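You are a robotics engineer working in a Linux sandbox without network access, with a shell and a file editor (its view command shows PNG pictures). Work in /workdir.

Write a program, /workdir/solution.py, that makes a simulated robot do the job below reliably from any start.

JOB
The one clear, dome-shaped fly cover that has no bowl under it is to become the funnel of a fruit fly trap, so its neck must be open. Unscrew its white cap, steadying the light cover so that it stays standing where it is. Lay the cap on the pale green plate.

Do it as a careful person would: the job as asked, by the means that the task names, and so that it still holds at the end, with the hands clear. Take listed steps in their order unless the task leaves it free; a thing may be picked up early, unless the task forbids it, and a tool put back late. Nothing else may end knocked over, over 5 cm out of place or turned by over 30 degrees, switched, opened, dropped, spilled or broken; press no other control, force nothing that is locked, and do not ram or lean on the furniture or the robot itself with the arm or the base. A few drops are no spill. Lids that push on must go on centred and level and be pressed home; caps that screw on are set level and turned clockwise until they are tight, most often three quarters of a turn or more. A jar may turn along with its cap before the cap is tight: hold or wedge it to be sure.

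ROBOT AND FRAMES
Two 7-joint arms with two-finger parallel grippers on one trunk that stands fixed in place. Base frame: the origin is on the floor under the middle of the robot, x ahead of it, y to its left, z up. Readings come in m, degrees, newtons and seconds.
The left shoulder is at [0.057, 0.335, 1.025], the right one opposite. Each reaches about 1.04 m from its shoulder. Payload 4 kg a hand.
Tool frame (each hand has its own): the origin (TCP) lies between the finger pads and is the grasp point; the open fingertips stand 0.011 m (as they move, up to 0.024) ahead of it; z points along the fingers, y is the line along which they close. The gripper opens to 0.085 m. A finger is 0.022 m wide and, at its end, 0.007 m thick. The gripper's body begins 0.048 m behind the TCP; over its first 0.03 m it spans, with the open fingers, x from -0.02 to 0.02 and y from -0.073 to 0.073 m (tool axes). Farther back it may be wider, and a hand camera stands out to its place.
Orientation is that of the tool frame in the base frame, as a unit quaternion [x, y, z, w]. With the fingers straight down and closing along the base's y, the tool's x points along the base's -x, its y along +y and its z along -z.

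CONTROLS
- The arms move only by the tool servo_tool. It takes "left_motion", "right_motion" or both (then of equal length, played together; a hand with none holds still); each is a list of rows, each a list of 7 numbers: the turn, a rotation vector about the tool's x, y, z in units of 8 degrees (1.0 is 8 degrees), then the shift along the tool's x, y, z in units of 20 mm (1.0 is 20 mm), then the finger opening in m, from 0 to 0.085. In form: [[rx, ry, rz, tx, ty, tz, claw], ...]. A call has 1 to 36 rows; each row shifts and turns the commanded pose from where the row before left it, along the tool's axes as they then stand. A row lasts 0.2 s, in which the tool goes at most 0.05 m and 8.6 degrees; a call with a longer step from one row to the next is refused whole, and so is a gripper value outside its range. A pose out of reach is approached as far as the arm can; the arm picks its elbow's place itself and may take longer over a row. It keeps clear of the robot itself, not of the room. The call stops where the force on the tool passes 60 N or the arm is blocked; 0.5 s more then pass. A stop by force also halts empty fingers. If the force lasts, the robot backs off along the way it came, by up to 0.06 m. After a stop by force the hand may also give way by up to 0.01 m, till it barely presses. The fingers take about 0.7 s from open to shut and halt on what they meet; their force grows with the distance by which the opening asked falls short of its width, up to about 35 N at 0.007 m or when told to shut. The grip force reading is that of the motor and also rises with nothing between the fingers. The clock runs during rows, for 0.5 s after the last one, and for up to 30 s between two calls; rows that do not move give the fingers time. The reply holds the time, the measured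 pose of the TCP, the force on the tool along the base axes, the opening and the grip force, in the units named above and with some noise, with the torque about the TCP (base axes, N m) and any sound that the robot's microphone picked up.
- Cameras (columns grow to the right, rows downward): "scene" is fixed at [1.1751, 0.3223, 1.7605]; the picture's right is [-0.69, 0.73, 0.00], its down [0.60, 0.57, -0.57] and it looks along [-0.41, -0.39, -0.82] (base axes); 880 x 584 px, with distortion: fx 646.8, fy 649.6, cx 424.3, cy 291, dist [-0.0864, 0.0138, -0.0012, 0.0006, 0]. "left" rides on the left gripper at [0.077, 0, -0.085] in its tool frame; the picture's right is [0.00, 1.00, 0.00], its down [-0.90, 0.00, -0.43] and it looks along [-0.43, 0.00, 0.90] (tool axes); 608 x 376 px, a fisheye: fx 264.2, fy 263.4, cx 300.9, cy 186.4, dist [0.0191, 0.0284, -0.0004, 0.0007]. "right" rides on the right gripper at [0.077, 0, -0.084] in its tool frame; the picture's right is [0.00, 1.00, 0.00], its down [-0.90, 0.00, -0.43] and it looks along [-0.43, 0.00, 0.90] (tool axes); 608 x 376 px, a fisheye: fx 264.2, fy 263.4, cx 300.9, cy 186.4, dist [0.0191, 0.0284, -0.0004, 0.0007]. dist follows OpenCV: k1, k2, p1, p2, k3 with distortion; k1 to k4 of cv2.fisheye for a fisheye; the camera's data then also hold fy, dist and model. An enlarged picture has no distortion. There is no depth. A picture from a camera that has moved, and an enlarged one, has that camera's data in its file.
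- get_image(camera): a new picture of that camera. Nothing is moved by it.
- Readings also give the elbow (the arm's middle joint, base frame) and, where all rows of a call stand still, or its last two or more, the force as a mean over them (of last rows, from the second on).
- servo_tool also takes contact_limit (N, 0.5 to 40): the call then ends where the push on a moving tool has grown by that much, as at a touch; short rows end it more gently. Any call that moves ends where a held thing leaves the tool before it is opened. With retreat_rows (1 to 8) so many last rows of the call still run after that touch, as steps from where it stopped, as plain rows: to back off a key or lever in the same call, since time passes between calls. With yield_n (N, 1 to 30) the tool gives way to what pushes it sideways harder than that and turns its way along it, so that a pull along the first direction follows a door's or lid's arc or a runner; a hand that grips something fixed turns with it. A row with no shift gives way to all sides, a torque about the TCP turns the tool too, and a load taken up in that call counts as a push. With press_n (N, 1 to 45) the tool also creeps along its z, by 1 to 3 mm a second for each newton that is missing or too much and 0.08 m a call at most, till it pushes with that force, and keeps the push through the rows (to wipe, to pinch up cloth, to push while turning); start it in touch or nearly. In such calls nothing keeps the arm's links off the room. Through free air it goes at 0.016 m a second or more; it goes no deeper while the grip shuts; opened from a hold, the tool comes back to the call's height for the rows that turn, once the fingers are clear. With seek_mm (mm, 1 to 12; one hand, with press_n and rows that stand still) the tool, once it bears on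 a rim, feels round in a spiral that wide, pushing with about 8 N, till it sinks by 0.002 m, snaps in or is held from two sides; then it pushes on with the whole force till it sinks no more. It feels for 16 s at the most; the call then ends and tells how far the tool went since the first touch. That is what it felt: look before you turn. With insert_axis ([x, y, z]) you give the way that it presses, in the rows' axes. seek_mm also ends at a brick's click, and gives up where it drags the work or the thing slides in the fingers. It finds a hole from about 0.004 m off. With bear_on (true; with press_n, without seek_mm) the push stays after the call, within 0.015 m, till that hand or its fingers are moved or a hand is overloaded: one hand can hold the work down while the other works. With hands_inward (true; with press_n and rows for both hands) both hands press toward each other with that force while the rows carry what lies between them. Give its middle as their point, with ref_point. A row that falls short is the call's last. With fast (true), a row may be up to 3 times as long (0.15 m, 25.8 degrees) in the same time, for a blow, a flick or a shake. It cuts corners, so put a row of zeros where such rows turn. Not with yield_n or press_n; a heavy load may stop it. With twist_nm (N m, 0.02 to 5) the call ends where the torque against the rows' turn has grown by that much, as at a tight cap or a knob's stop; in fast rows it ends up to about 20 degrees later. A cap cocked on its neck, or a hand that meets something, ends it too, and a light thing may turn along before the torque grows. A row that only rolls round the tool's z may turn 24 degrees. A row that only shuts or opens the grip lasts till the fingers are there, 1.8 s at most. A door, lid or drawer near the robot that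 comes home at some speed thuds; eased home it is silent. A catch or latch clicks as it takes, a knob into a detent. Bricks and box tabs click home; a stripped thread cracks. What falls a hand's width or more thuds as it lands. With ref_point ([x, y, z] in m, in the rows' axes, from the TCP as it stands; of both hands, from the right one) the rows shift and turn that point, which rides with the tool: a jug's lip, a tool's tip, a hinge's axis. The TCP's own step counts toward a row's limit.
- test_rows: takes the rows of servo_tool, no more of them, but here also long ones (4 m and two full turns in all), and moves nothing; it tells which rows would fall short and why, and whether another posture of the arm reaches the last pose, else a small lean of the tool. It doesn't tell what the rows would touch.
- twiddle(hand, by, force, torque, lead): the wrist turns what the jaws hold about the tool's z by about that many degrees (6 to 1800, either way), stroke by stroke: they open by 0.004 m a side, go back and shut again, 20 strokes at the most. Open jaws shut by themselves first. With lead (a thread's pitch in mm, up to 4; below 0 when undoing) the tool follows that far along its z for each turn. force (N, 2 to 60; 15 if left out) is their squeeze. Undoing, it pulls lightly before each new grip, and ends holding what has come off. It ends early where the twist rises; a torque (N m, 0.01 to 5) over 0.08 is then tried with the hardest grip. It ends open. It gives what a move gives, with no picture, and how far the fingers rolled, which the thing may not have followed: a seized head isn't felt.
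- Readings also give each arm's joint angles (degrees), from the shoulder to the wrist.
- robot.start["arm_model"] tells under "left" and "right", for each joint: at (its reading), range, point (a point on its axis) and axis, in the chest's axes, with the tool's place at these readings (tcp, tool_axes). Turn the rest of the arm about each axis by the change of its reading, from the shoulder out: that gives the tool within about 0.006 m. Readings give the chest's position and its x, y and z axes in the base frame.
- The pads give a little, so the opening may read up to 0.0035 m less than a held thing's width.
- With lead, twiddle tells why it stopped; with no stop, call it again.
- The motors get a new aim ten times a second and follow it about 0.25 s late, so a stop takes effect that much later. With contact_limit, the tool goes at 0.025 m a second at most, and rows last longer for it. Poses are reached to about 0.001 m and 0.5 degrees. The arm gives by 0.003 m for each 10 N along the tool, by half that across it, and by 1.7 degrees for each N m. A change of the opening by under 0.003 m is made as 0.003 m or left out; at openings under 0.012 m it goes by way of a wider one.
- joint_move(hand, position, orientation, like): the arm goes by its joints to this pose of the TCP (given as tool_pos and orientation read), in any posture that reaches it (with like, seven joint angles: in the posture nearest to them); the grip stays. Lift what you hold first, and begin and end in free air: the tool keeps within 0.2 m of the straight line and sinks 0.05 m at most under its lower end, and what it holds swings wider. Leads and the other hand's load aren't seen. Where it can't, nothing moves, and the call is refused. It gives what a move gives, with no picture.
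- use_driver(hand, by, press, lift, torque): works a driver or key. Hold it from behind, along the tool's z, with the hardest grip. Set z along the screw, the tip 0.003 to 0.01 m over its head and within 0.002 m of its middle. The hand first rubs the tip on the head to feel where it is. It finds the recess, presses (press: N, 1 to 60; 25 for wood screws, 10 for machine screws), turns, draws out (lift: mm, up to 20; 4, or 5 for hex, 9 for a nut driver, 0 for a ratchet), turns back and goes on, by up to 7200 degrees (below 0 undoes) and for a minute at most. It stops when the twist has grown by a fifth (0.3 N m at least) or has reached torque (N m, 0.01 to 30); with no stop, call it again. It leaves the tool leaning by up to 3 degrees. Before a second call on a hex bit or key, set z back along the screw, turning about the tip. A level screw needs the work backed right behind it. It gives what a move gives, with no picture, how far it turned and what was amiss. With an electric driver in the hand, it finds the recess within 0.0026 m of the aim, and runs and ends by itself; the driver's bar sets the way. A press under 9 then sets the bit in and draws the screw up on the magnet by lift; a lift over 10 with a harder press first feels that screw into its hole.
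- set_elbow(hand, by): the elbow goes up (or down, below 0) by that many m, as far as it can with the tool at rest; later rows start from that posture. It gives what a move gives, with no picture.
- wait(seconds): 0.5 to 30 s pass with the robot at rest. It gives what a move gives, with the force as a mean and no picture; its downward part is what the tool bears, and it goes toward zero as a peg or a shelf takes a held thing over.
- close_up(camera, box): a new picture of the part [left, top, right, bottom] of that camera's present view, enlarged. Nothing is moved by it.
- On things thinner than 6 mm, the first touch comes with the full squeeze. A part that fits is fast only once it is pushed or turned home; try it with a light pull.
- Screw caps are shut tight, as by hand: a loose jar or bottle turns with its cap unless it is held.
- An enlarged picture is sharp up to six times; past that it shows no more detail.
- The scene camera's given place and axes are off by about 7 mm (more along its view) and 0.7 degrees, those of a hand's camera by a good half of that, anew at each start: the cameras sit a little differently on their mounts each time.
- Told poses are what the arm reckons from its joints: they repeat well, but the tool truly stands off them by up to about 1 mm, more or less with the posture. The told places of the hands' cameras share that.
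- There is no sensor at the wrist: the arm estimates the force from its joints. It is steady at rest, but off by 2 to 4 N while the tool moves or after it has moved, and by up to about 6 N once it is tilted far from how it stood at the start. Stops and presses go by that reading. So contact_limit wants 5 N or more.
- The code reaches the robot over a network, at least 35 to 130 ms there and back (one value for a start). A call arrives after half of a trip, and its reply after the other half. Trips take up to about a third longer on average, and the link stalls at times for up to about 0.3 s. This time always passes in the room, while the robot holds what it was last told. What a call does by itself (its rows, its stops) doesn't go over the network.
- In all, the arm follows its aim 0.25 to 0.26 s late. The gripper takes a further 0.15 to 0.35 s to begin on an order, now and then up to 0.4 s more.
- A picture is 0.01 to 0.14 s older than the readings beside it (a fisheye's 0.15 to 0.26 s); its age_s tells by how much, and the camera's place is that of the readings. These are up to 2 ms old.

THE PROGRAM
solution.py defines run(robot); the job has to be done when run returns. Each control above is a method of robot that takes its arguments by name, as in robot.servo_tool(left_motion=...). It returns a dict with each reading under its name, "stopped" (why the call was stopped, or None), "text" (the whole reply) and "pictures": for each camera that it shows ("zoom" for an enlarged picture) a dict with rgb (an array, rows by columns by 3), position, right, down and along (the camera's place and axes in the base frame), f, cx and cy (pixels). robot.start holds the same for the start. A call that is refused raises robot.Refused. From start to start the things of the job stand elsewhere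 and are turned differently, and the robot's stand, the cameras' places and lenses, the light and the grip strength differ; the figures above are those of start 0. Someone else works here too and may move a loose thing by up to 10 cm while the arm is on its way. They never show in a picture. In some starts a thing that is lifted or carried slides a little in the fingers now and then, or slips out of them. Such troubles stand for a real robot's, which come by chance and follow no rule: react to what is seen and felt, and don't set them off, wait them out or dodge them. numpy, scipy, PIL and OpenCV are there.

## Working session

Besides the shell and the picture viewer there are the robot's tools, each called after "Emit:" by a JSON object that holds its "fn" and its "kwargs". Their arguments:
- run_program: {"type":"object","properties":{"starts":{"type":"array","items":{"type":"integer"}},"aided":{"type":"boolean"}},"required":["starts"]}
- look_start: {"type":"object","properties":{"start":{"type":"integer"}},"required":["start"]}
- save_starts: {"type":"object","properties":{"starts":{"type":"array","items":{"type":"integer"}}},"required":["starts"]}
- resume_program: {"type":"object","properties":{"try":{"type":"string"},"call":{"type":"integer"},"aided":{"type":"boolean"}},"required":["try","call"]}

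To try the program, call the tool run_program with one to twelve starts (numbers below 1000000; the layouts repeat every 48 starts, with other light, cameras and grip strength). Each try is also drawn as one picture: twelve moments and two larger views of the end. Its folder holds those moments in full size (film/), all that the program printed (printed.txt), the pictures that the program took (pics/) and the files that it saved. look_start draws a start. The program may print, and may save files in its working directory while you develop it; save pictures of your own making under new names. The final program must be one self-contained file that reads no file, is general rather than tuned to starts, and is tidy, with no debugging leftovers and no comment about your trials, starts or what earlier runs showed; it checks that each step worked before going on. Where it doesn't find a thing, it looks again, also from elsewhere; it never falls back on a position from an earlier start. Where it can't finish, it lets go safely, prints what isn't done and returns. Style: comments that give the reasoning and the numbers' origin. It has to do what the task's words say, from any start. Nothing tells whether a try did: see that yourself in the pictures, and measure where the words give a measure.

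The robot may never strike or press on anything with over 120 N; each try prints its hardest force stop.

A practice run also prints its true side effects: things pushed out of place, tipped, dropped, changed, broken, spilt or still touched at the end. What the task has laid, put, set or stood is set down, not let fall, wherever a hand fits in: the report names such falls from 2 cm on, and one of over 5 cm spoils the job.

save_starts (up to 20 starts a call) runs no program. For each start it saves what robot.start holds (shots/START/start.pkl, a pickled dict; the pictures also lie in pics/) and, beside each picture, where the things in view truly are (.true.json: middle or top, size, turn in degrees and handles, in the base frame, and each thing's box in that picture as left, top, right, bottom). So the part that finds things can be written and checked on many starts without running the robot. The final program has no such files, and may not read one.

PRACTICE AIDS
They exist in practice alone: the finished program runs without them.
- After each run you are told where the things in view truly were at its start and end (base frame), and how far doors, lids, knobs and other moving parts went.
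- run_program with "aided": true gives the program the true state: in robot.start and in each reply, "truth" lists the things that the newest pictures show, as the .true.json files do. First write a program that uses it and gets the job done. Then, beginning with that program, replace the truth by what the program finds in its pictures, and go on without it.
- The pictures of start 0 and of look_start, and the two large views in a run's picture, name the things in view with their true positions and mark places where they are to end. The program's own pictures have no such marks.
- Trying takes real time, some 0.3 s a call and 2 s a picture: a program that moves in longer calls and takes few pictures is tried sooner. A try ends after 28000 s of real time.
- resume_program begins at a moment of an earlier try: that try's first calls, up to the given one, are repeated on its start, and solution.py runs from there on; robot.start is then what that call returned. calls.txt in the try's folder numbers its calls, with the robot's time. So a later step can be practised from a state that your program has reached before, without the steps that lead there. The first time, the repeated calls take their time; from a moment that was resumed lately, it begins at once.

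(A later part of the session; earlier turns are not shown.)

View /workdir/runs/017_start0/film.png

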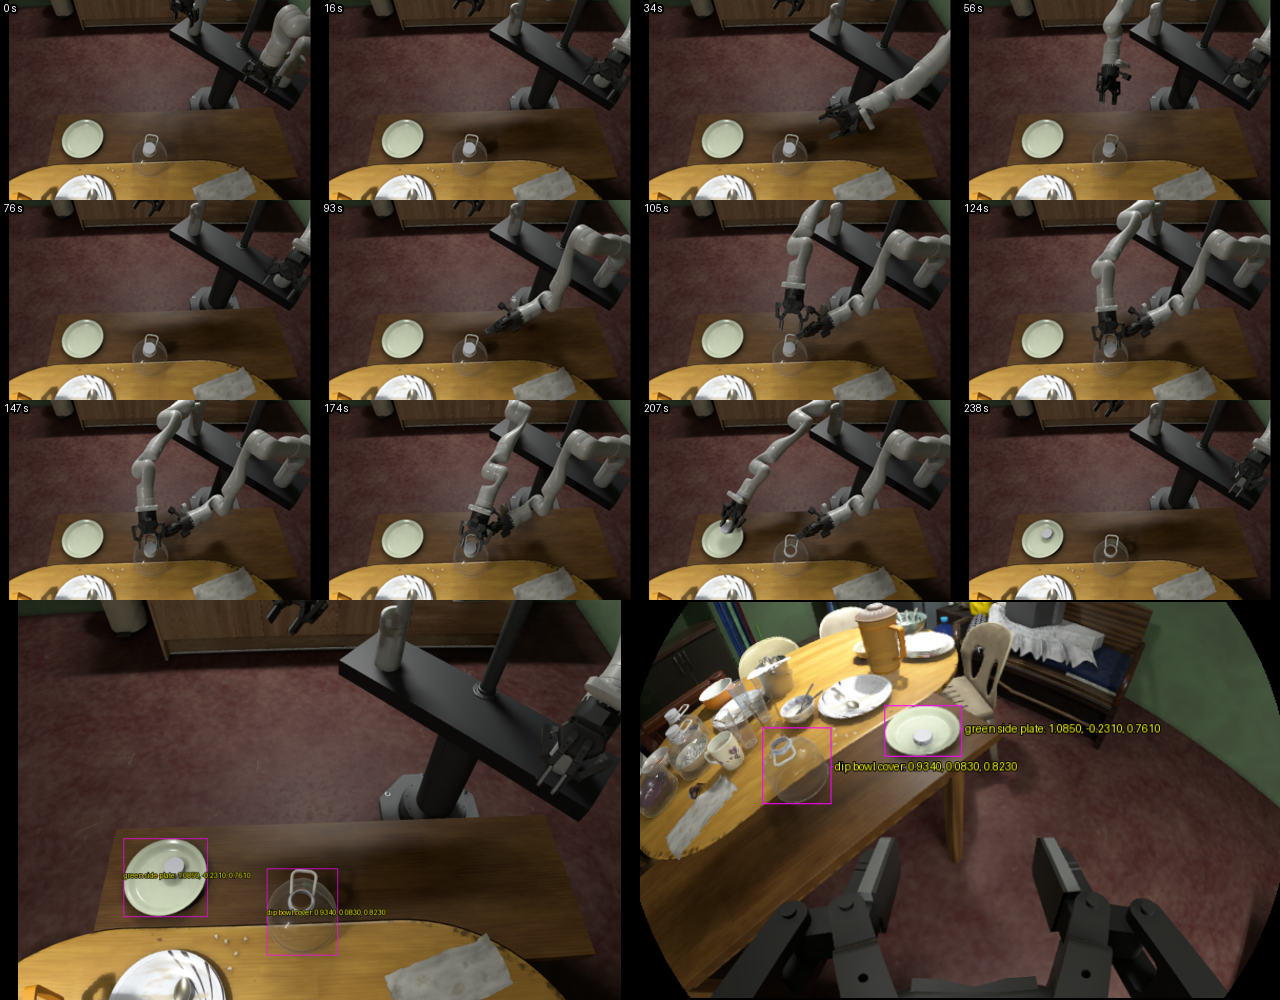

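```bash
cd /workdir && ls && wc -l src/*.py && cat src/a_head.py src/b_vision.py
```

```text
dev
pics
runs
shots
solution.py
src
src_aided
start0
  221 src/a_head.py
  281 src/b_vision.py
  219 src/c_plan.py
   88 src/d_motion.py
  385 src/e_job.py
 1194 total
"""Unscrew the cap of the empty fly cover and lay it on the pale green plate.

The cover stands too far off for a grip from straight above, and it is so light
that it creeps away from a finger that presses on its dome. So one hand pinches
its carrying loop while the other turns the cap from the side, stroke by stroke,
and lifts it off. Where that grip doesn't reach the plate, the cap is put on the
table and taken up again with a flatter one.

The work goes in rounds. Each begins with a look at how things stand and ends
with the hands clear, so a cover that was moved or a cap that slipped only costs
one more round, and the last round is the check of the result.

Lengths are in m, angles in degrees. A pose is (TCP position, matrix whose
columns are the tool's axes), both in the base frame.
"""
from types import SimpleNamespace

import cv2
import numpy as np
from scipy import ndimage
from scipy.optimize import least_squares
from scipy.spatial.distance import cdist
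from scipy.spatial.transform import Rotation

# Shapes of the things, measured in rectified pictures. Heights on the cover
# count from the top of its shut cap.
CAP_R, CAP_H = 0.025, 0.017
COLLAR_R, COLLAR_Z = 0.0215, -0.021     # the white ring that shows once the cap is off
COVER_R, COVER_H = 0.077, 0.150
COVER_OUTLINE = np.array([(0, 0), (CAP_R, 0), (CAP_R, -0.029), (0.0275, -0.029),
                          (0.0275, -0.036), (0.046, -0.051), (0.063, -0.062),
                          (0.071, -0.074), (COVER_R, -0.100), (COVER_R, -COVER_H)])
# The loop is a U of 7 mm tube in a plane that rises outward. Half of its middle
# line, as (outward, sideways):
LOOP_HALF = np.array([(0.020, 0.0238), (0.053, 0.0255), (0.059, 0.0245),
                      (0.0636, 0.021), (0.067, 0.016), (0.068, 0.010), (0.068, 0)])
LOOP_SPOTS = ((0.050, 0.0253), (0.057, 0.025), (0.0636, 0.021), (0.068, 0.008))  # to pinch it
LOOP_R, LOOP_Z, LOOP_SLOPE = 0.0036, -0.0335, 0.135
PLATE_R, PLATE_H = 0.101, 0.022
WELL_R, WELL_H, RIM_R = 0.072, 0.004, 0.092     # its flat middle, and where the slope ends
# The thread: the cap rises 3 mm in the three quarters of a turn that free it.
THREAD_TURN, THREAD_RISE = 270, 0.003
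USUAL_TABLE = 0.75      # a dining table's height: the level searched till it has been measured

HANDS = ("left", "right")
CAMERAS = ("scene", *HANDS)
SIDE = {"left": 1, "right": -1}     # sign of y on that hand's side
UP = np.array([0.0, 0.0, 1.0])
# Openings: 6 mm of play on each side of the cap and of the loop's tube.
CAP_OPEN, LOOP_OPEN = 0.062, 0.019
PICK_OPEN = 0.075                   # with no other hand beside it
CAP_SHUT = 0.035                    # over 7 mm short of the cap: the full squeeze
FLAT_DIP = 24                       # the box under the wrist then just clears the table


class Trouble(Exception):
    """A step did not work; the text tells what was seen or felt."""


# ---------------------------------------------------------------- geometry

def unit(v):
    return np.asarray(v, float) / np.linalg.norm(v)


def heading(azimuth):
    a = np.radians(azimuth)
    return np.stack([np.cos(a), np.sin(a), np.zeros_like(a)], -1)


def azimuth_of(v):
    return np.degrees(np.arctan2(v[1], v[0]))


def level_distance(a, b):
    return np.linalg.norm((a - b)[..., :2], axis=-1)


def at_height(point, z):
    return np.r_[point[:2], z]


def turn(axis, angle):
    return Rotation.from_rotvec(np.radians(angle) * np.asarray(axis, float)).as_matrix()


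def facing(azimuth, dip, roll=0):
    """Tool axes: fingers toward the azimuth and dipping; unrolled, the camera is on top."""
    z = np.cos(np.radians(dip)) * heading(azimuth) - np.sin(np.radians(dip)) * UP
    y = heading(azimuth - 90)
    return np.column_stack([np.cross(y, z), y, z]) @ turn(UP, roll)


def backed(pose, back=0.0, up=0.0):
    return pose[0] - back * pose[1][:, 2] + up * UP, pose[1]


def loop_points(top, yaw, flat):
    """Points (outward, sideways) of the loop's plane, in the base frame."""
    flat = np.asarray(flat)
    return (top + LOOP_Z * UP + flat[..., :1] * (heading(yaw) + LOOP_SLOPE * UP)
            + flat[..., 1:] * heading(yaw + 90))


def loop_line(count):
    """Evenly spaced (outward, sideways) points along the whole loop."""
    line = np.vstack([LOOP_HALF, LOOP_HALF[-2::-1] * (1, -1)])
    s = np.r_[0, np.cumsum(np.linalg.norm(np.diff(line, axis=0), axis=1))]
    at = np.linspace(0, s[-1], count)
    return np.column_stack([np.interp(at, s, line[:, 0]), np.interp(at, s, line[:, 1])])


def fingertip(opening):
    """How far the tips stand ahead of the TCP: they swing on links of 57 mm."""
    return np.sqrt(0.0572 ** 2 - (opening / 2 - 0.0055) ** 2) - 0.033


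def hand_shape(opening):
    """Balls (x, y, z, radius) in the tool frame that fill the hand's pictured outline."""
    h, tip = opening / 2, fingertip(opening)
    paired = [  # (one end, other end, radius), mirrored in x and in y
        ((0.0075, h + 0.0035, tip - 0.003), (0.0075, h + 0.0035, tip - 0.038), 0.004),  # pad
        ((0, h + 0.008, tip - 0.011), (0, h + 0.008, tip - 0.042), 0.006),              # finger
        ((0.007, h + 0.023, tip - 0.050), (0.007, 0.057 + h / 5, -0.066 - h / 2), 0.008),  # links
        ((0.012, h + 0.0065, tip - 0.045), (0.012, 0.013, -0.080), 0.008),
        ((0, 0, -0.070), (0, 0.024, -0.085), 0.022)]                                    # palm
    single = [((0, 0, -0.128), (0, 0, -0.310), 0.046),                # wrist
              ((0, 0, -0.300), (0, 0, -0.320), 0.062),                # its bending joint
              ((-0.042, 0, -0.097), (-0.042, 0, -0.110), 0.021),      # box under the wrist
              ((0.055, 0, -0.115), (0.082, 0, -0.100), 0.021),        # camera
              ((0.057, -0.03, -0.153), (0.057, 0.03, -0.153), 0.026)]  # housing behind it
    balls = []
    for parts, mirrors in ((paired, [(1, 1), (1, -1), (-1, 1), (-1, -1)]), (single, [(1, 1)])):
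        for a, b, radius in parts:
            count = int(np.linalg.norm(np.subtract(a, b)) / (1.3 * radius)) + 2
            balls += [(x * mx, y * my, z, radius)
                      for x, y, z in np.linspace(a, b, count) for mx, my in mirrors]
    return np.unique(np.round(balls, 5) + 0.0, axis=0)


def placed(shape, pose):
    return np.column_stack([shape[:, :3] @ pose[1].T + pose[0], shape[:, 3]])


def gap(a, b):
    return (cdist(a[:, :3], b[:, :3]) - a[:, 3:] - b[:, 3]).min()


def gap_to_dome(balls, top):
    """Least distance from the balls to a cover's body and cap (its loop is left out)."""
    rz = np.column_stack([level_distance(balls[:, :3], top), balls[:, 2] - top[2]])
    a, ab = COVER_OUTLINE[:-1], np.diff(COVER_OUTLINE, axis=0)
    t = np.clip(((rz[:, None] - a) * ab).sum(-1) / (ab ** 2).sum(-1), 0, 1)
    distance = np.linalg.norm(rz[:, None] - a - t[..., None] * ab, axis=-1).min(1)
    inside = (rz[:, 1] < 0) & (rz[:, 0] < np.interp(-rz[:, 1], -COVER_OUTLINE[1:, 1], COVER_OUTLINE[1:, 0]))
    return (np.where(inside, -distance, distance) - balls[:, 3]).min()


def gap_to_column(balls, top):
    """The same for the upright cylinder that holds a cover with its loop, however that is turned."""
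    outside = np.maximum([level_distance(balls[:, :3], top) - COVER_R, balls[:, 2] - top[2]], 0)
    return (np.hypot(*outside) - balls[:, 3]).min()


def plate_surface(distance):
    """Height of the plate's top over the table, at a distance from its middle."""
    return np.interp(distance, (WELL_R, RIM_R, PLATE_R + 0.005, PLATE_R + 0.02), (WELL_H, PLATE_H, PLATE_H, 0))


def gap_to_plate(balls, plate):
    """Least height of the balls over the plate and the table round it."""
    return (balls[:, 2] - balls[:, 3] - plate[2] - plate_surface(level_distance(balls[:, :3], plate))).min()


class Arm:
    """One arm's kinematics, from the model that the robot gives at the start."""

    def __init__(self, start, hand):
        model = start["arm_model"][hand]
        chest, origin = np.array(start["chest axes"]).T, np.array(start["chest position"])
        self.at, self.range = np.array(model["at"]), np.array(model["range"])
        self.points = np.array(model["point"]) @ chest.T + origin
        self.axes = [unit(chest @ axis) for axis in model["axis"]]
        self.tool = chest @ model["tcp"] + origin, chest @ np.array(model["tool_axes"]).T
        self.shoulder = np.r_[self.points[0, :2], self.points[1, 2]]
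        joints = [self.shoulder, self.points[3], self.points[5], self.tool[0]]
        self.upper, self.fore, self.wrist = np.linalg.norm(np.diff(joints, axis=0), axis=1)

    def forward(self, angles):
        p, axes = self.tool
        for i in reversed(range(7)):
            r = turn(self.axes[i], angles[i] - self.at[i])
            p, axes = self.points[i] + r @ (p - self.points[i]), r @ axes
        return p, axes

    def posture(self, pose):
        """Joint angles for a pose, with the elbow up and the rolling joints far from their ends."""
        def misfit(q):
            p, axes = self.forward(q)
            twist = Rotation.from_matrix(axes @ pose[1].T).as_rotvec()
            return np.r_[p - pose[0], 0.2 * twist, 1e-5 * q[[2, 4, 6]] * (3, 1, 1)]
        fits = [least_squares(misfit, [10, 50, 0, 70, 0, bend, 0], bounds=self.range.T, x_scale=50)
                for bend in (-40, 40)]
        return min(fits, key=lambda fit: fit.cost).x

    def slack(self, pose):
        """How much farther the arm could stretch; -1 where elbow or wrist would bend near an end."""
        to_wrist = pose[0] - self.wrist * pose[1][:, 2] - self.shoulder
        d = np.linalg.norm(to_wrist)
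        if d < np.linalg.norm(self.upper * heading(0.0) + self.fore * heading(self.range[3, 1] - 6)):
            return -1.0
        cos = np.clip((d * d + self.fore ** 2 - self.upper ** 2) / (2 * d * self.fore), -1, 1)
        forearm = turn(unit(np.cross(UP, to_wrist)), np.degrees(np.arccos(cos))) @ to_wrist / d
        if forearm @ pose[1][:, 2] < np.cos(np.radians(self.range[5, 1] - 15)):
            return -1.0
        return self.upper + self.fore - d

    def bearing(self, point):
        return azimuth_of(point - self.shoulder)


# ---------------------------------------------------------------- pictures

DARK = np.log(12 + 35)      # the black fingers stay under 35 of 255, white things over it


def project(pic, points):
    """Pixel places of base-frame points, by the lens model that comes with the picture."""
    d = np.asarray(points) - pic["position"]
    x, y, z = d @ pic["right"], d @ pic["down"], d @ pic["along"]
    k = pic.get("dist")
    if pic.get("model") == "fisheye":
        r = np.hypot(x, y) + 1e-12
        t = np.arctan2(r, z)
        t = t * np.polyval([*k[::-1], 1], t * t)
        a, b = x / r * t, y / r * t
    else:
        a, b = x / np.maximum(z, 1e-3), y / np.maximum(z, 1e-3)
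        if k is not None:
            r2 = np.minimum(a * a + b * b, 1.5)     # past the corners the polynomial would fold back
            g = np.polyval([k[4], k[1], k[0], 1], r2)
            a, b = (a * g + 2 * k[2] * a * b + k[3] * (r2 + 2 * a * a),
                    b * g + 2 * k[3] * a * b + k[2] * (r2 + 2 * b * b))
    return np.stack([pic["cx"] + pic["f"] * a, pic["cy"] + pic.get("fy", pic["f"]) * b], -1)


def in_view(pic, points):
    pixel = project(pic, points)
    return np.all((pixel > 1) & (pixel < np.array(pic["rgb"].shape[1::-1]) - 2), axis=-1)


def footprint(pic, point):
    """Width of a pixel at a point."""
    return np.linalg.norm(point - pic["position"]) / pic["f"]


def shades(pic, points, blur):
    """Log colours at a grid of points. In logs, edges are as strong in shade as in light."""
    middle = points[tuple(np.array(points.shape[:2]) // 2)]
    image = cv2.GaussianBlur(pic["rgb"].astype(np.float32), (0, 0), max(0.6, blur / footprint(pic, middle)))
    pixel = project(pic, points).astype(np.float32)
    return np.log(cv2.remap(image, pixel, None, cv2.INTER_LINEAR, borderMode=cv2.BORDER_REPLICATE) + 12)


def circle(centre, radii, count=90):
    """Level rings round a centre: one row per azimuth, one column per radius."""
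    return centre + heading(np.arange(count) * 360 / count)[:, None] * np.atleast_1d(radii)[:, None]


def edge_field(image):
    """Doubled-angle direction of the edges, length near 1 from a contrast of 3 % a cell on.

    Doubling drops the sign, as a white thing is darker than glare and lighter than wood.
    """
    g = cv2.Sobel(image, -1, 1, 0, scale=0.125) + 1j * cv2.Sobel(image, -1, 0, 1, scale=0.125)
    return (g * g).mean(-1) / ((np.abs(g) ** 2).mean(-1) + 0.015 ** 2)


def level_grid(centre, span, radius):
    """Level grid that holds any circle within the span round a centre; 16 cells make its radius."""
    steps = np.arange(-int(16 * span / radius) - 30, int(16 * span / radius) + 31) * radius / 16
    return centre + np.stack([*np.meshgrid(steps, steps), np.zeros((len(steps),) * 2)], -1)


def ring_map(pic, grid):
    """For each cell, the share of a circle round it that runs along edges."""
    field = edge_field(shades(pic, grid, 0.5 * np.linalg.norm(grid[0, 1] - grid[0, 0]))) * in_view(pic, grid)
    z = np.arange(-19, 20) + 1j * np.arange(-19, 20)[:, None]
    weight = np.exp(-0.5 * ((np.abs(z) - 16) / 0.8) ** 2)
    kernel = weight / weight.sum() * np.exp(2j * np.angle(z))
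    return sum(cv2.filter2D(part(field), -1, part(kernel)) for part in (np.real, np.imag))


def patch_map(pic, grid, brightest):
    """For each cell, how much more of the cap's hue lies within its radius than well outside."""
    red, blue, green = hues(pic, grid)
    like = np.exp(-0.5 * (np.hypot(red, blue) / 0.045) ** 2)        # a third of the step to the plate's hue
    like *= (green > DARK) & (green < brightest) & in_view(pic, grid)
    distance = np.hypot(*np.mgrid[-29:30, -29:30])
    inside, outside = distance < 15, (distance > 23) & (distance < 29)
    return cv2.filter2D(like, -1, inside / inside.sum() - outside / outside.sum())


def peaks(score, grid, span, least):
    """The best ten local maxima within the span round the grid's middle, as (score, place)."""
    near = np.linalg.norm(grid - grid.mean((0, 1)), axis=-1) <= span
    peak = (score == ndimage.maximum_filter(score, 9)) & near & (score > least)
    order = np.argsort(-score[peak])[:10]
    return list(zip(score[peak][order], grid[peak][order]))


def fit_ring(pic, centre, radius):
    """Fit a circle to the edges near a guess. Returns its centre, its size over the true one,
    and the share of it that lies on an edge."""
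    size, blur = radius, max(0.008 * radius, 0.6 * footprint(pic, centre))
    for band in (0.12 * radius, 0.06 * radius):
        radii = size + np.linspace(-1, 1, 41) * (band + 2 * blur)
        points = circle(centre, radii)
        image = ndimage.gaussian_filter1d(shades(pic, points, blur), 0.7, axis=0, mode="wrap")
        edge = np.linalg.norm(np.gradient(image, radii, axis=1), axis=-1) * blur
        nearness = np.exp(-0.5 * ((radii - size) / band) ** 2)
        best = np.argmax(edge * nearness * (edge == ndimage.maximum_filter1d(edge, 3, axis=1)), axis=1)
        rows = np.arange(len(best))
        found = points[rows, best]
        weight = (edge[rows, best] > 0.012) * in_view(pic, found)
        tolerance = 0.012 * radius + 0.5 * blur
        fit = least_squares(lambda c: weight * (np.hypot(*(found[:, :2] - c[:2]).T) - c[2]) / tolerance,
                            [*centre[:2], size], loss="cauchy", x_scale=radius)
        centre, size = np.r_[fit.x[:2], centre[2]], fit.x[2]
    return centre, size / radius, np.mean(weight * (np.abs(fit.fun) < 1.5))


def rings(pic, centre, span, radius, least):
    """Level circles of that radius within the span round a centre, best first."""
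    grid, found = level_grid(centre, span, radius), []
    for score, guess in peaks(ring_map(pic, grid), grid, span, least):
        place, size, share = fit_ring(pic, guess, radius)
        if share > 0.65 and abs(size - 1) < 0.12:
            found.append(SimpleNamespace(score=score, place=place, size=size, pic=pic))
    return found


def hues(pic, points):
    """Red and blue over green (logs) at the points, less those of the cap in that camera, and green."""
    r, g, b = np.moveaxis(shades(pic, points, 0.001), -1, 0)
    return r - g - pic["white"][0], b - g - pic["white"][1], g


def is_wood(pic, points):
    """Brown and yellow wood lack as much blue as they have red to spare; carpet, cloth and bowls don't."""
    red, blue, _ = hues(pic, points)
    return (red > 0.05) & (-blue > 0.7 * red) & in_view(pic, points)


def hidden_by_cap(pic, top, points):
    """Whether the lines of sight to points below the cap pass through it or its collar."""
    rays = points - pic["position"]
    heights = top[2] - np.linspace(0, 0.036, 5)
    crossings = pic["position"] + rays[..., None, :] * ((heights - pic["position"][2]) / rays[..., 2:])[..., None]
    return level_distance(crossings, top).min(-1) < CAP_R + 0.004


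def loop_scores(pic, top, yaws):
    """For each yaw, the share of the loop's two edges that is seen; hidden stretches count a third."""
    cell = 0.0008
    steps = np.arange(-110, 111) * cell
    centre = top + LOOP_Z * UP
    view = unit(centre - pic["position"])
    across = unit(np.cross(view, UP))
    axes = np.array([across, np.cross(view, across)])
    grid = centre + np.stack(np.meshgrid(steps, steps), -1) @ axes
    field = edge_field(shades(pic, grid, 0.6 * cell)) * in_view(pic, grid)
    tube = np.array([loop_points(top, yaw, loop_line(40)) for yaw in yaws])
    rays = tube - pic["position"]
    scale = np.linalg.norm(centre - pic["position"]) / (rays @ view)
    middle = (rays * scale[..., None]) @ axes.T @ (1, 1j)
    normal = 1j * np.gradient(middle, axis=1)
    normal /= np.abs(normal)
    seen = 0
    for side in (1, -1):
        at = (middle + side * LOOP_R * scale * normal - steps[0] * (1 + 1j)) / cell
        seen += np.real(ndimage.map_coordinates(field, [at.imag, at.real], order=1) * np.conj(normal) ** 2) / 2
    return np.where(hidden_by_cap(pic, top, tube), 0.33, seen).mean(1)


def covers_in(pic, top, span, shut):
    """Covers, known by their loop and by the round of their cap or, if not shut, of their collar."""
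    radius, z, found = *((CAP_R, 0) if shut else (COLLAR_R, COLLAR_Z)), []
    for cover in rings(pic, top + z * UP, span, radius, 0.5):
        red, blue, green = np.median(hues(pic, circle(cover.place, (0.007, 0.017))), axis=(1, 2))
        if shut and (max(abs(red), abs(blue)) > 0.13 or green < DARK):      # more than a colour cast
            continue
        cover.place, cover.shut = cover.place - z * UP, shut
        cover.white = np.add(pic["white"], (red, blue))
        cover.loop = loop_scores(pic, cover.place, np.arange(360))
        cover.score += cover.loop.max()
        if cover.loop.max() > 0.45:
            found.append(cover)
    return sorted(found, key=lambda cover: -cover.score)


def is_empty(cover):
    """Whether table shows through the cover's wall where a bowl would be."""
    inside = circle(cover.place + (0.03 - COVER_H) * UP, np.linspace(0.01, 0.05, 5))
    wood = is_wood(dict(cover.pic, white=cover.white), inside)[~hidden_by_cap(cover.pic, cover.place, inside)]
    return len(wood) > 50 and wood.mean() > 0.7


def plates_in(pic, centre, span):
    """Pale green plates; their place is on the table. Hand and glare may hide half of one."""
    found = []
    for plate in rings(pic, centre + PLATE_H * UP, span, PLATE_R, 0.35):
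        red, blue, green = hues(pic, circle(plate.place, (0.07, 0.08, 0.09)))
        pale = (red < 0.02) & (blue < -0.06) & (blue > -0.3) & (green > DARK)
        if pale.mean() > 0.35:
            plate.place, plate.score = plate.place - PLATE_H * UP, plate.score + pale.mean()
            plate.brightness = np.median(green[pale])
            found.append(plate)
    return sorted(found, key=lambda plate: -plate.score)


def caps_in(pic, centre, span, brightest=np.inf):
    """Loose caps. Their hue tells them where they lie aslant or upside down and the round is poor."""
    grid, found = level_grid(centre, span, CAP_R), []
    both = ring_map(pic, grid) + patch_map(pic, grid - CAP_H / 2 * UP, brightest)
    for score, guess in peaks(both, grid, span, 0.9):       # either cue alone gives 1 at the most
        place, _, share = fit_ring(pic, guess, CAP_R)
        found.append(SimpleNamespace(score=score, place=place if share > 0.8 else guess, pic=pic))
    return found


def agreed(finds):
    """The find that the pictures back best, as the nearest camera has it, and the sum of their scores."""
    def backers(find):      # the scene camera's errors come to 4 cm on the table
        near = [other for other in finds if level_distance(other.place, find.place) < 0.045]
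        return {id(other.pic): other for other in sorted(near, key=lambda other: other.score)}.values()
    group = max(map(backers, finds), key=lambda group: sum(find.score for find in group), default=[])
    nearest = min(group, key=lambda find: np.linalg.norm(find.pic["position"] - find.place), default=None)
    return nearest, sum(find.score for find in group)


def reposed(pic, position, rotation):
    return dict(pic, position=position, **{axis: rotation @ pic[axis] for axis in ("right", "down", "along")})


class Eyes:
    """Takes pictures, and puts into their data what has been learnt about each camera."""

    def __init__(self, rig):
        self.rig, self.mount = rig, {}
        self.white = dict.fromkeys(CAMERAS, (0.0, 0.0))     # the cap's hue
        self.error = dict.fromkeys(HANDS, np.zeros(6))      # shift and turn on the mount, in tool axes
        for hand in HANDS:
            (p, axes), pic = rig.pose(hand), rig.robot.start["pictures"][hand]
            self.mount[hand] = reposed(pic, (pic["position"] - p) @ axes, axes.T)

    def picture(self, camera, point=None, radius=0.0):
        """A camera's whole view, or a hand camera's enlargement of a ball round a point."""
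        if camera == "scene":
            pic = self.rig.robot.get_image(camera=camera)["pictures"][camera]
            return dict(pic, camera=camera, white=self.white[camera])
        self.rig.settle(camera)     # a picture is a quarter of a second older than its pose
        (p, axes), mount, error = self.rig.pose(camera), self.mount[camera], self.error[camera]
        lens = reposed(mount, p + axes @ mount["position"], axes)
        if point is not None and in_view(lens, point):
            size = np.array(lens["rgb"].shape[1::-1]) - 1
            half = min(lens["f"] * np.arctan(radius / np.linalg.norm(point - lens["position"])), size[1] / 2)
            middle = np.clip(project(lens, point), half, size - half)
            box = np.r_[middle - half, middle + half].astype(int).tolist()
            pic = self.rig.robot.close_up(camera=camera, box=box)["pictures"]["zoom"]
        else:
            pic = self.rig.robot.get_image(camera=camera)["pictures"][camera]
        pic = reposed(pic, pic["position"] + axes @ error[:3], turn(axes @ error[3:], 1))
        return dict(pic, camera=camera, white=self.white[camera], tool_axes=axes)

    def calibrate(self, sights):
        """Fit the cap's top and both cameras' mounts to sights of it; returns the top.

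        A mount's error rolls with the hand and the cap doesn't, which tells them apart.
        Across a line of sight the arm's 1 mm counts, along it the cap's size in the picture.
        """
        spread = np.r_[0.01, np.tile([0.0025] * 3 + [0.25] * 3, 2)]     # of that size, and of the mounts

        def misses(x):
            rows = []
            for sight in sights:
                eye, axes = sight.pic["position"], sight.pic["tool_axes"]
                error = x[4:].reshape(2, 6)[HANDS.index(sight.pic["camera"])] - self.error[sight.pic["camera"]]
                ray = turn(axes @ error[3:], 1) @ (sight.place - eye) * (1 + x[3]) / sight.size
                miss = eye + axes @ error[:3] + ray - x[:3]
                along = miss @ unit(ray)
                rows.append([*(miss - along * unit(ray)) / 0.0008, along / (0.01 * np.linalg.norm(ray))])
            return np.array(rows)

        fit = least_squares(lambda x: np.r_[misses(x).ravel(), x[3:] / spread],
                            np.r_[sights[0].place, np.zeros(13)], x_scale=np.r_[[0.001] * 3, spread])
        if np.linalg.norm(misses(fit.x)[:, :3], axis=1).max() > 4:
            raise Trouble("the views of the cover don't agree")
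        self.error = dict(zip(HANDS, fit.x[4:].reshape(2, 6)))
        return fit.x[:3]
```

```bash
cd /workdir && cat src/c_plan.py src/d_motion.py
```

```text
# ---------------------------------------------------------------- planning

def loop_grip(top, yaw, hand, spot, azimuth):
    """Pinch of the loop with the tube 9 mm inside the tips.

    The pads lie in the loop's plane, else they would tilt the cover. The camera goes
    on the hand's own side, away from the other hand.
    """
    normal = unit(UP - LOOP_SLOPE * heading(yaw))
    z = unit(heading(azimuth) - (heading(azimuth) @ normal) / normal[2] * UP)
    y = -SIDE[hand] * normal
    return loop_points(top, yaw, spot) - (fingertip(0) - 0.009) * z, np.column_stack([np.cross(y, z), y, z])


def loop_way(grip):
    """From over the cap's height down beside the cover, then level to the loop."""
    return [backed(grip, 0.05, 0.12), backed(grip, 0.05), backed(grip, 0.025), grip]


def cap_grip(top, azimuth, dip, jut=0.0):
    """Pose that takes the cap by its sides; by jut the cap stands farther out of the fingers.

    The tips' lower corners end 2 mm over the cap's lower edge: they miss the fixed ring
    below it, and the cap can be set down. The flatter the hand, the farther they go past
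    the cap's axis, which keeps 12 mm or more of its height between the pads.
    """
    axes = facing(azimuth, dip)
    corner = top + (0.002 - CAP_H) * UP + (0.0003 * (45 - dip) - jut) * heading(azimuth)
    return corner + 0.011 * axes[:, 0] - fingertip(2 * CAP_R) * axes[:, 2], axes


def cap_way(grip):
    """Down past the cap, with a halt where the camera sees all of its top between the fingers."""
    return [backed(grip, 0.05, 0.06), backed(grip, 0.01, 0.03), grip]


def within_reach(arm, pose):
    """The pose, shifted level along its fingers' azimuth by the least that brings it in reach."""
    ahead = heading(azimuth_of(pose[1][:, 2]))
    for shift in sorted(np.arange(-0.2, 0.21, 0.01), key=abs):
        if arm.slack((pose[0] + shift * ahead, pose[1])) > 0.006:
            return pose[0] + shift * ahead, pose[1]
    return pose


def nearer_hand(arms, point):
    return min(HANDS, key=lambda hand: np.linalg.norm(arms[hand].shoulder - point))


def longest_run(flags):
    labels, count = ndimage.label(flags)
    if not count:
        return np.array([], int)
    return np.flatnonzero(labels == 1 + np.argmax(np.bincount(labels)[1:]))


def loop_grips(arm, hand, top, yaw):
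    """All grips on the loop that are in reach and clear of the dome, best first."""
    shape, tube, found = hand_shape(LOOP_OPEN), loop_points(top, yaw, loop_line(40)), []
    spots = [(u, side * v) for u, v in LOOP_SPOTS for side in (1, -1)]
    for swing in range(-15, 71, 5):     # outward from the line from the shoulder
        azimuth = arm.bearing(top) - SIDE[hand] * swing
        for spot in spots:
            way = loop_way(loop_grip(top, yaw, hand, spot, azimuth))
            slack = min(arm.slack(pose) for pose in way)
            x, _, z = ((tube - way[-1][0]) @ way[-1][1]).T
            if slack < 0.003 or np.any((np.abs(x) < 0.024) & (z < -0.008)):   # tube among the links
                continue
            room = gap_to_dome(np.vstack([placed(shape, pose) for pose in way[1:]]), top)
            if room > 0.002:
                # A wide swing takes the wrist toward the rest of the laid table, an inward
                # one toward the other arm; a far spot has the longest lever on the twist.
                merit = (4000 * min(room, 0.007) + 1000 * min(slack, 0.012) + 500 * np.hypot(*spot)
                         - 0.6 * max(swing - 35, -swing, 0))
                found.append(SimpleNamespace(merit=merit, spot=spot, azimuth=azimuth,
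                                             balls=placed(shape, way[-1])))
    return sorted(found, key=lambda grip: -grip.merit)


def plan_hands(arms, top, yaw, plate):
    """Choose who holds the loop and how, and the turning hand's dip and stroke; None if no way."""
    shape, best = hand_shape(CAP_OPEN), None
    for holder, turner in (HANDS, HANDS[::-1]):
        arm = arms[turner]
        azimuths = arm.bearing(top) + np.arange(-44, 45, 4)
        grips = loop_grips(arms[holder], holder, top, yaw)[:30]
        for dip in (FLAT_DIP, 32, 40, 50, 60):
            poses = [cap_grip(top, azimuth, dip) for azimuth in azimuths]
            sweep = [placed(shape, p) if min(arm.slack(p), arm.slack(backed(p, 0.04, 0.04))) > 0.004
                     else None for p in poses]
            # A grip that reaches the plate spares setting the cap down on the way. Else the hand
            # far from the plate should turn, for it finds free table on its own side.
            direct = 25 if can_lay(arms, turner, dip, plate) else -15 * (turner == nearer_hand(arms, plate))
            for grip in grips:
                gaps = np.array([-1 if balls is None else gap(balls, grip.balls) for balls in sweep])
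                run = longest_run(gaps > 0.007)
                while len(run) > 14:    # 52 degrees do; drop the end that is tighter or farther out
                    ends = [min(gaps[i], 0.02) - 1e-4 * abs(i - len(gaps) // 2) for i in run[[0, -1]]]
                    run = run[1:] if ends[0] < ends[1] else run[:-1]
                if len(run) < 6:
                    continue
                first, last = azimuths[run[[0, -1]]]
                merit = (grip.merit + min(last - first, 36) + 0.2 * (last - first)
                         + 1500 * min(gaps[run].min(), 0.015) + 0.1 * dip + direct)
                if best is None or merit > best.merit:
                    best = SimpleNamespace(merit=merit, holder=holder, turner=turner, spot=grip.spot,
                                           azimuth=grip.azimuth, dip=dip, first=first, last=last)
    return best


def laying_pose(arm, dip, jut, plate, swing=0):
    """Pose that lays the held cap as near to the plate's middle as the arm reaches, and how near.

    It keeps 2 cm short of the middle, so that the box under the wrist stays outside the rim.
    Up on the rim there is room to flatten the hand, which gains 7 mm of reach.
    """
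    azimuth, shape = arm.bearing(plate) + swing, hand_shape(2 * CAP_R)
    p, axes = cap_grip(CAP_H * UP, 0.0, dip, jut)
    foot = -p @ axes        # the middle of the cap's underside, in the tool frame
    for off in np.arange(0.02, PLATE_R - 0.004, 0.002):
        tilt = np.interp(off, (WELL_R - CAP_R, WELL_R), (0, 8))
        rest = plate_surface(min(off + CAP_R, PLATE_R)) + CAP_R * np.sin(np.radians(tilt))
        axes = facing(azimuth, dip - tilt)
        pose = plate - off * heading(azimuth) + rest * UP - axes @ foot, axes
        pose = backed(pose, up=max(0, 0.001 - gap_to_plate(placed(shape, pose), plate)))
        if arm.slack(pose) > 0.001:
            return pose, off
    return None, np.inf


def laying_place(arm, dip, jut, plate, top):
    """A laying pose that is swung aside till the wrist clears the cover."""
    for swing in sorted(range(-50, 51, 10), key=abs):
        pose = laying_pose(arm, dip, jut, plate, swing)[0]
        if pose and gap_to_column(placed(hand_shape(PICK_OPEN), pose), top) > 0.015:
            return pose
    raise Trouble("the plate is out of reach")


def jut_for(arm, dip, plate):
    """Only a plate at the very end of the reach is worth a grip with the pads' ends."""
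    return float(np.clip(laying_pose(arm, dip, 0, plate)[1] - (PLATE_R - CAP_R), 0, 0.009))


def can_lay(arms, hand, dip, plate):
    """Whether this grip gets the cap into the plate's well, or is the best that there is.

    The hand that is farther from the plate would have to cross the other.
    """
    return hand == nearer_hand(arms, plate) and (
        dip == FLAT_DIP or laying_pose(arms[hand], dip, 0, plate)[1] < WELL_R - CAP_R - 0.01)


def carrying_way(arm, start, goal, top):
    """To 4 cm over the goal. It keeps that low, but is 4 cm over the cover while it is near it."""
    shape, twist = hand_shape(2 * CAP_R), Rotation.from_matrix(goal[1] @ start[1].T).as_rotvec(degrees=True)

    def passing(share, z):
        p = at_height(start[0] + share * (goal[0] - start[0]), z)
        return within_reach(arm, (p, turn(twist, share) @ start[1]))

    shares = np.linspace(0, 1, int(level_distance(start[0], goal[0]) / 0.03) + 2)
    low = [passing(share, goal[0][2] + 0.04) for share in shares]
    near = ndimage.binary_dilation([gap_to_column(placed(shape, pose), top) < 0.014 for pose in low])
    return [passing(share, top[2] + 0.04) if high else pose
            for share, pose, high in zip(shares, low, near)] + low[-1:]


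def nudging_way(arm, plate, cap, top):
    """Poses in which the shut fingertips pass 4 mm over the rim and push the cap off it into the well."""
    toward, axes = unit(at_height(plate - cap, 0)), facing(arm.bearing(cap), 18)
    corner = at_height(cap, plate[2] + PLATE_H + 0.004) + 0.011 * axes[:, 0] - fingertip(0) * axes[:, 2]
    end = level_distance(plate, cap) - WELL_R + 0.005
    way = [(corner + along * toward, axes) for along in np.arange(-CAP_R - 0.02, end, 0.003)]
    if arm.slack(way[0]) < 0.005 or gap_to_column(placed(hand_shape(PICK_OPEN), way[0]), top) < 0.02:
        raise Trouble("there is no room to push the cap off the plate's rim")
    return [pose for pose in way if arm.slack(pose) > 0.0005]


def table_grip(arm, cap, dip, top, plate, jut=0.0, other=None):
    """Grip on a cap on the table, swung aside till it clears cover, plate and other hand; or None."""
    shape = hand_shape(PICK_OPEN)
    for swing in sorted(range(-60, 61, 10), key=abs):
        grip = cap_grip(cap, arm.bearing(cap) + swing, dip, jut)
        way = cap_way(grip) + [backed(grip, 0.05, 0.12), backed(grip, 0, 0.18)]
        balls = np.vstack([placed(shape, pose) for pose in way])
        if (min(arm.slack(pose) for pose in way) > 0.004 and gap_to_column(balls, top) > 0.015
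                and gap_to_plate(balls, plate) > -0.002 and (other is None or gap(balls, other) > 0.02)):
            return grip
    return None


def plan_pick(arms, cap, top, plate):
    """Hand and dip that take the cap off the table: the flattest grip of the hand nearer the plate first."""
    for hand in sorted(HANDS, key=lambda hand: hand != nearer_hand(arms, plate)):
        for dip in (FLAT_DIP, 40, 60, 80):
            if table_grip(arms[hand], cap, dip, top, plate):
                return hand, dip
    raise Trouble("no hand gets at the cap where it lies")


def resting_spots(arms, giver, dip, start, top, plate, other=None):
    """Places beside the cover where the giver can leave the cap and a flat grip can take it.

    Gives (place, the giver's pose). The line through cover and plate runs along the
    table, so places near it come first.
    """
    along, shape = azimuth_of(top - plate), hand_shape(2 * CAP_R)
    for aside in (0, 180, -15, 15, 165, 195, -30, 30, 150, 210, -50, 50):
        for distance in (0.15, 0.18, 0.22):
            spot = at_height(top + distance * heading(along + aside), plate[2] + CAP_H)
            leave = table_grip(arms[giver], spot, dip, top, plate, other=other)
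            if (leave and level_distance(spot, plate) > PLATE_R + 0.08
                    and table_grip(arms[nearer_hand(arms, plate)], spot, FLAT_DIP, top, plate)
                    and (other is None or all(gap(placed(shape, pose), other) > 0.007
                                              for pose in carrying_way(arms[giver], start, leave, top)))):
                yield spot, leave


# ---------------------------------------------------------------- motion

class Rig:
    """The robot, its last readings, and the pose and opening that each hand was last told."""

    def __init__(self, robot):
        self.robot, self.now = robot, dict(robot.start)
        self.arms = {hand: Arm(robot.start, hand) for hand in HANDS}
        self.told = {hand: self.pose(hand) for hand in HANDS}
        self.opening = {hand: 0.085 for hand in HANDS}

    def pose(self, hand):
        return (np.array(self.now[hand + "_tool_pos"]),
                Rotation.from_quat(self.now[hand + "_orientation"]).as_matrix())

    def width(self, hand):
        return self.now[hand + "_width"]

    def force(self, hand):
        return np.array(self.now[hand + "_wrist_force"])

    def servo(self, hand, rows, **stops):
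        """Play rows, 36 a call; False if they were stopped or fell short."""
        for i in range(0, len(rows), 36):
            reply = self.robot.servo_tool(**{hand + "_motion": np.array(rows[i:i + 36]).tolist()}, **stops)
            self.now.update(reply)
            if reply["stopped"] or "out of reach" in reply["text"]:
                self.told[hand] = self.pose(hand)
                return False
        return True

    def move(self, hand, *poses, step=0.035, **stops):
        """Go through the poses in straight lines; False if the hand did not get there."""
        rows, (p, axes) = [], self.told[hand]
        for goal, goal_axes in poses:
            twist = Rotation.from_matrix(axes.T @ goal_axes).as_rotvec(degrees=True)
            count = int(max(np.linalg.norm(goal - p) / step, np.linalg.norm(twist) / 8)) + 1
            for _ in range(count):      # a row counts in 8 degrees and in 20 mm
                rows.append([*twist / count / 8, *axes.T @ (goal - p) / count / 0.02, self.opening[hand]])
                axes = axes @ turn(twist / count, 1)
            p = goal
        self.told[hand] = poses[-1]
        return self.servo(hand, rows, **stops)

    def go(self, hand, *poses, **how):
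        """A move that has to arrive."""
        if not self.move(hand, *poses, **how):
            raise Trouble(f"the {hand} hand fell short or was stopped")

    def feel(self, hand, *poses):
        """A slow move toward things, which ends at a push well over the force reading's error of 4 N."""
        self.go(hand, *poses, step=0.015, contact_limit=10)

    def grip(self, hand, opening):
        """Drive the fingers to an opening."""
        self.opening[hand] = opening
        self.servo(hand, [[0, 0, 0, 0, 0, 0, opening]])

    def holds(self, hand, radius):
        """Whether the shut fingers have halted on a thing of that radius; the pads give up to 3.5 mm."""
        return self.opening[hand] in (0, CAP_SHUT) and abs(self.width(hand) - 2 * radius) < 0.004

    def settle(self, hand):
        """Let a free hand come to rest, and count its next move from where it then is."""
        self.now.update(self.robot.wait(seconds=0.5))
        self.told[hand] = self.pose(hand)

    def swing(self, hand, pose, angles=None, halvings=2):
        """Go by the joints, through free air, into a posture that leaves every joint room."""
        arm = self.arms[hand]
        angles = arm.posture(pose) if angles is None else angles
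        try:
            self.now.update(self.robot.joint_move(
                hand=hand, position=pose[0].tolist(), like=angles.tolist(),
                orientation=Rotation.from_matrix(pose[1]).as_quat().tolist()))
        except self.robot.Refused:
            if not halvings:
                raise
            # A way that bulges too far as a whole goes in two halves, which meet on the straight line.
            halfway = (angles + self.now[hand + "_joint angles"]) / 2
            via = (pose[0] + self.pose(hand)[0]) / 2, arm.forward(halfway)[1]
            self.swing(hand, within_reach(arm, via), halfway, halvings - 1)
            self.swing(hand, pose, angles, halvings - 1)
        self.told[hand] = self.pose(hand)
        if self.now["stopped"]:
            raise Trouble(f"the {hand} arm was stopped")
```

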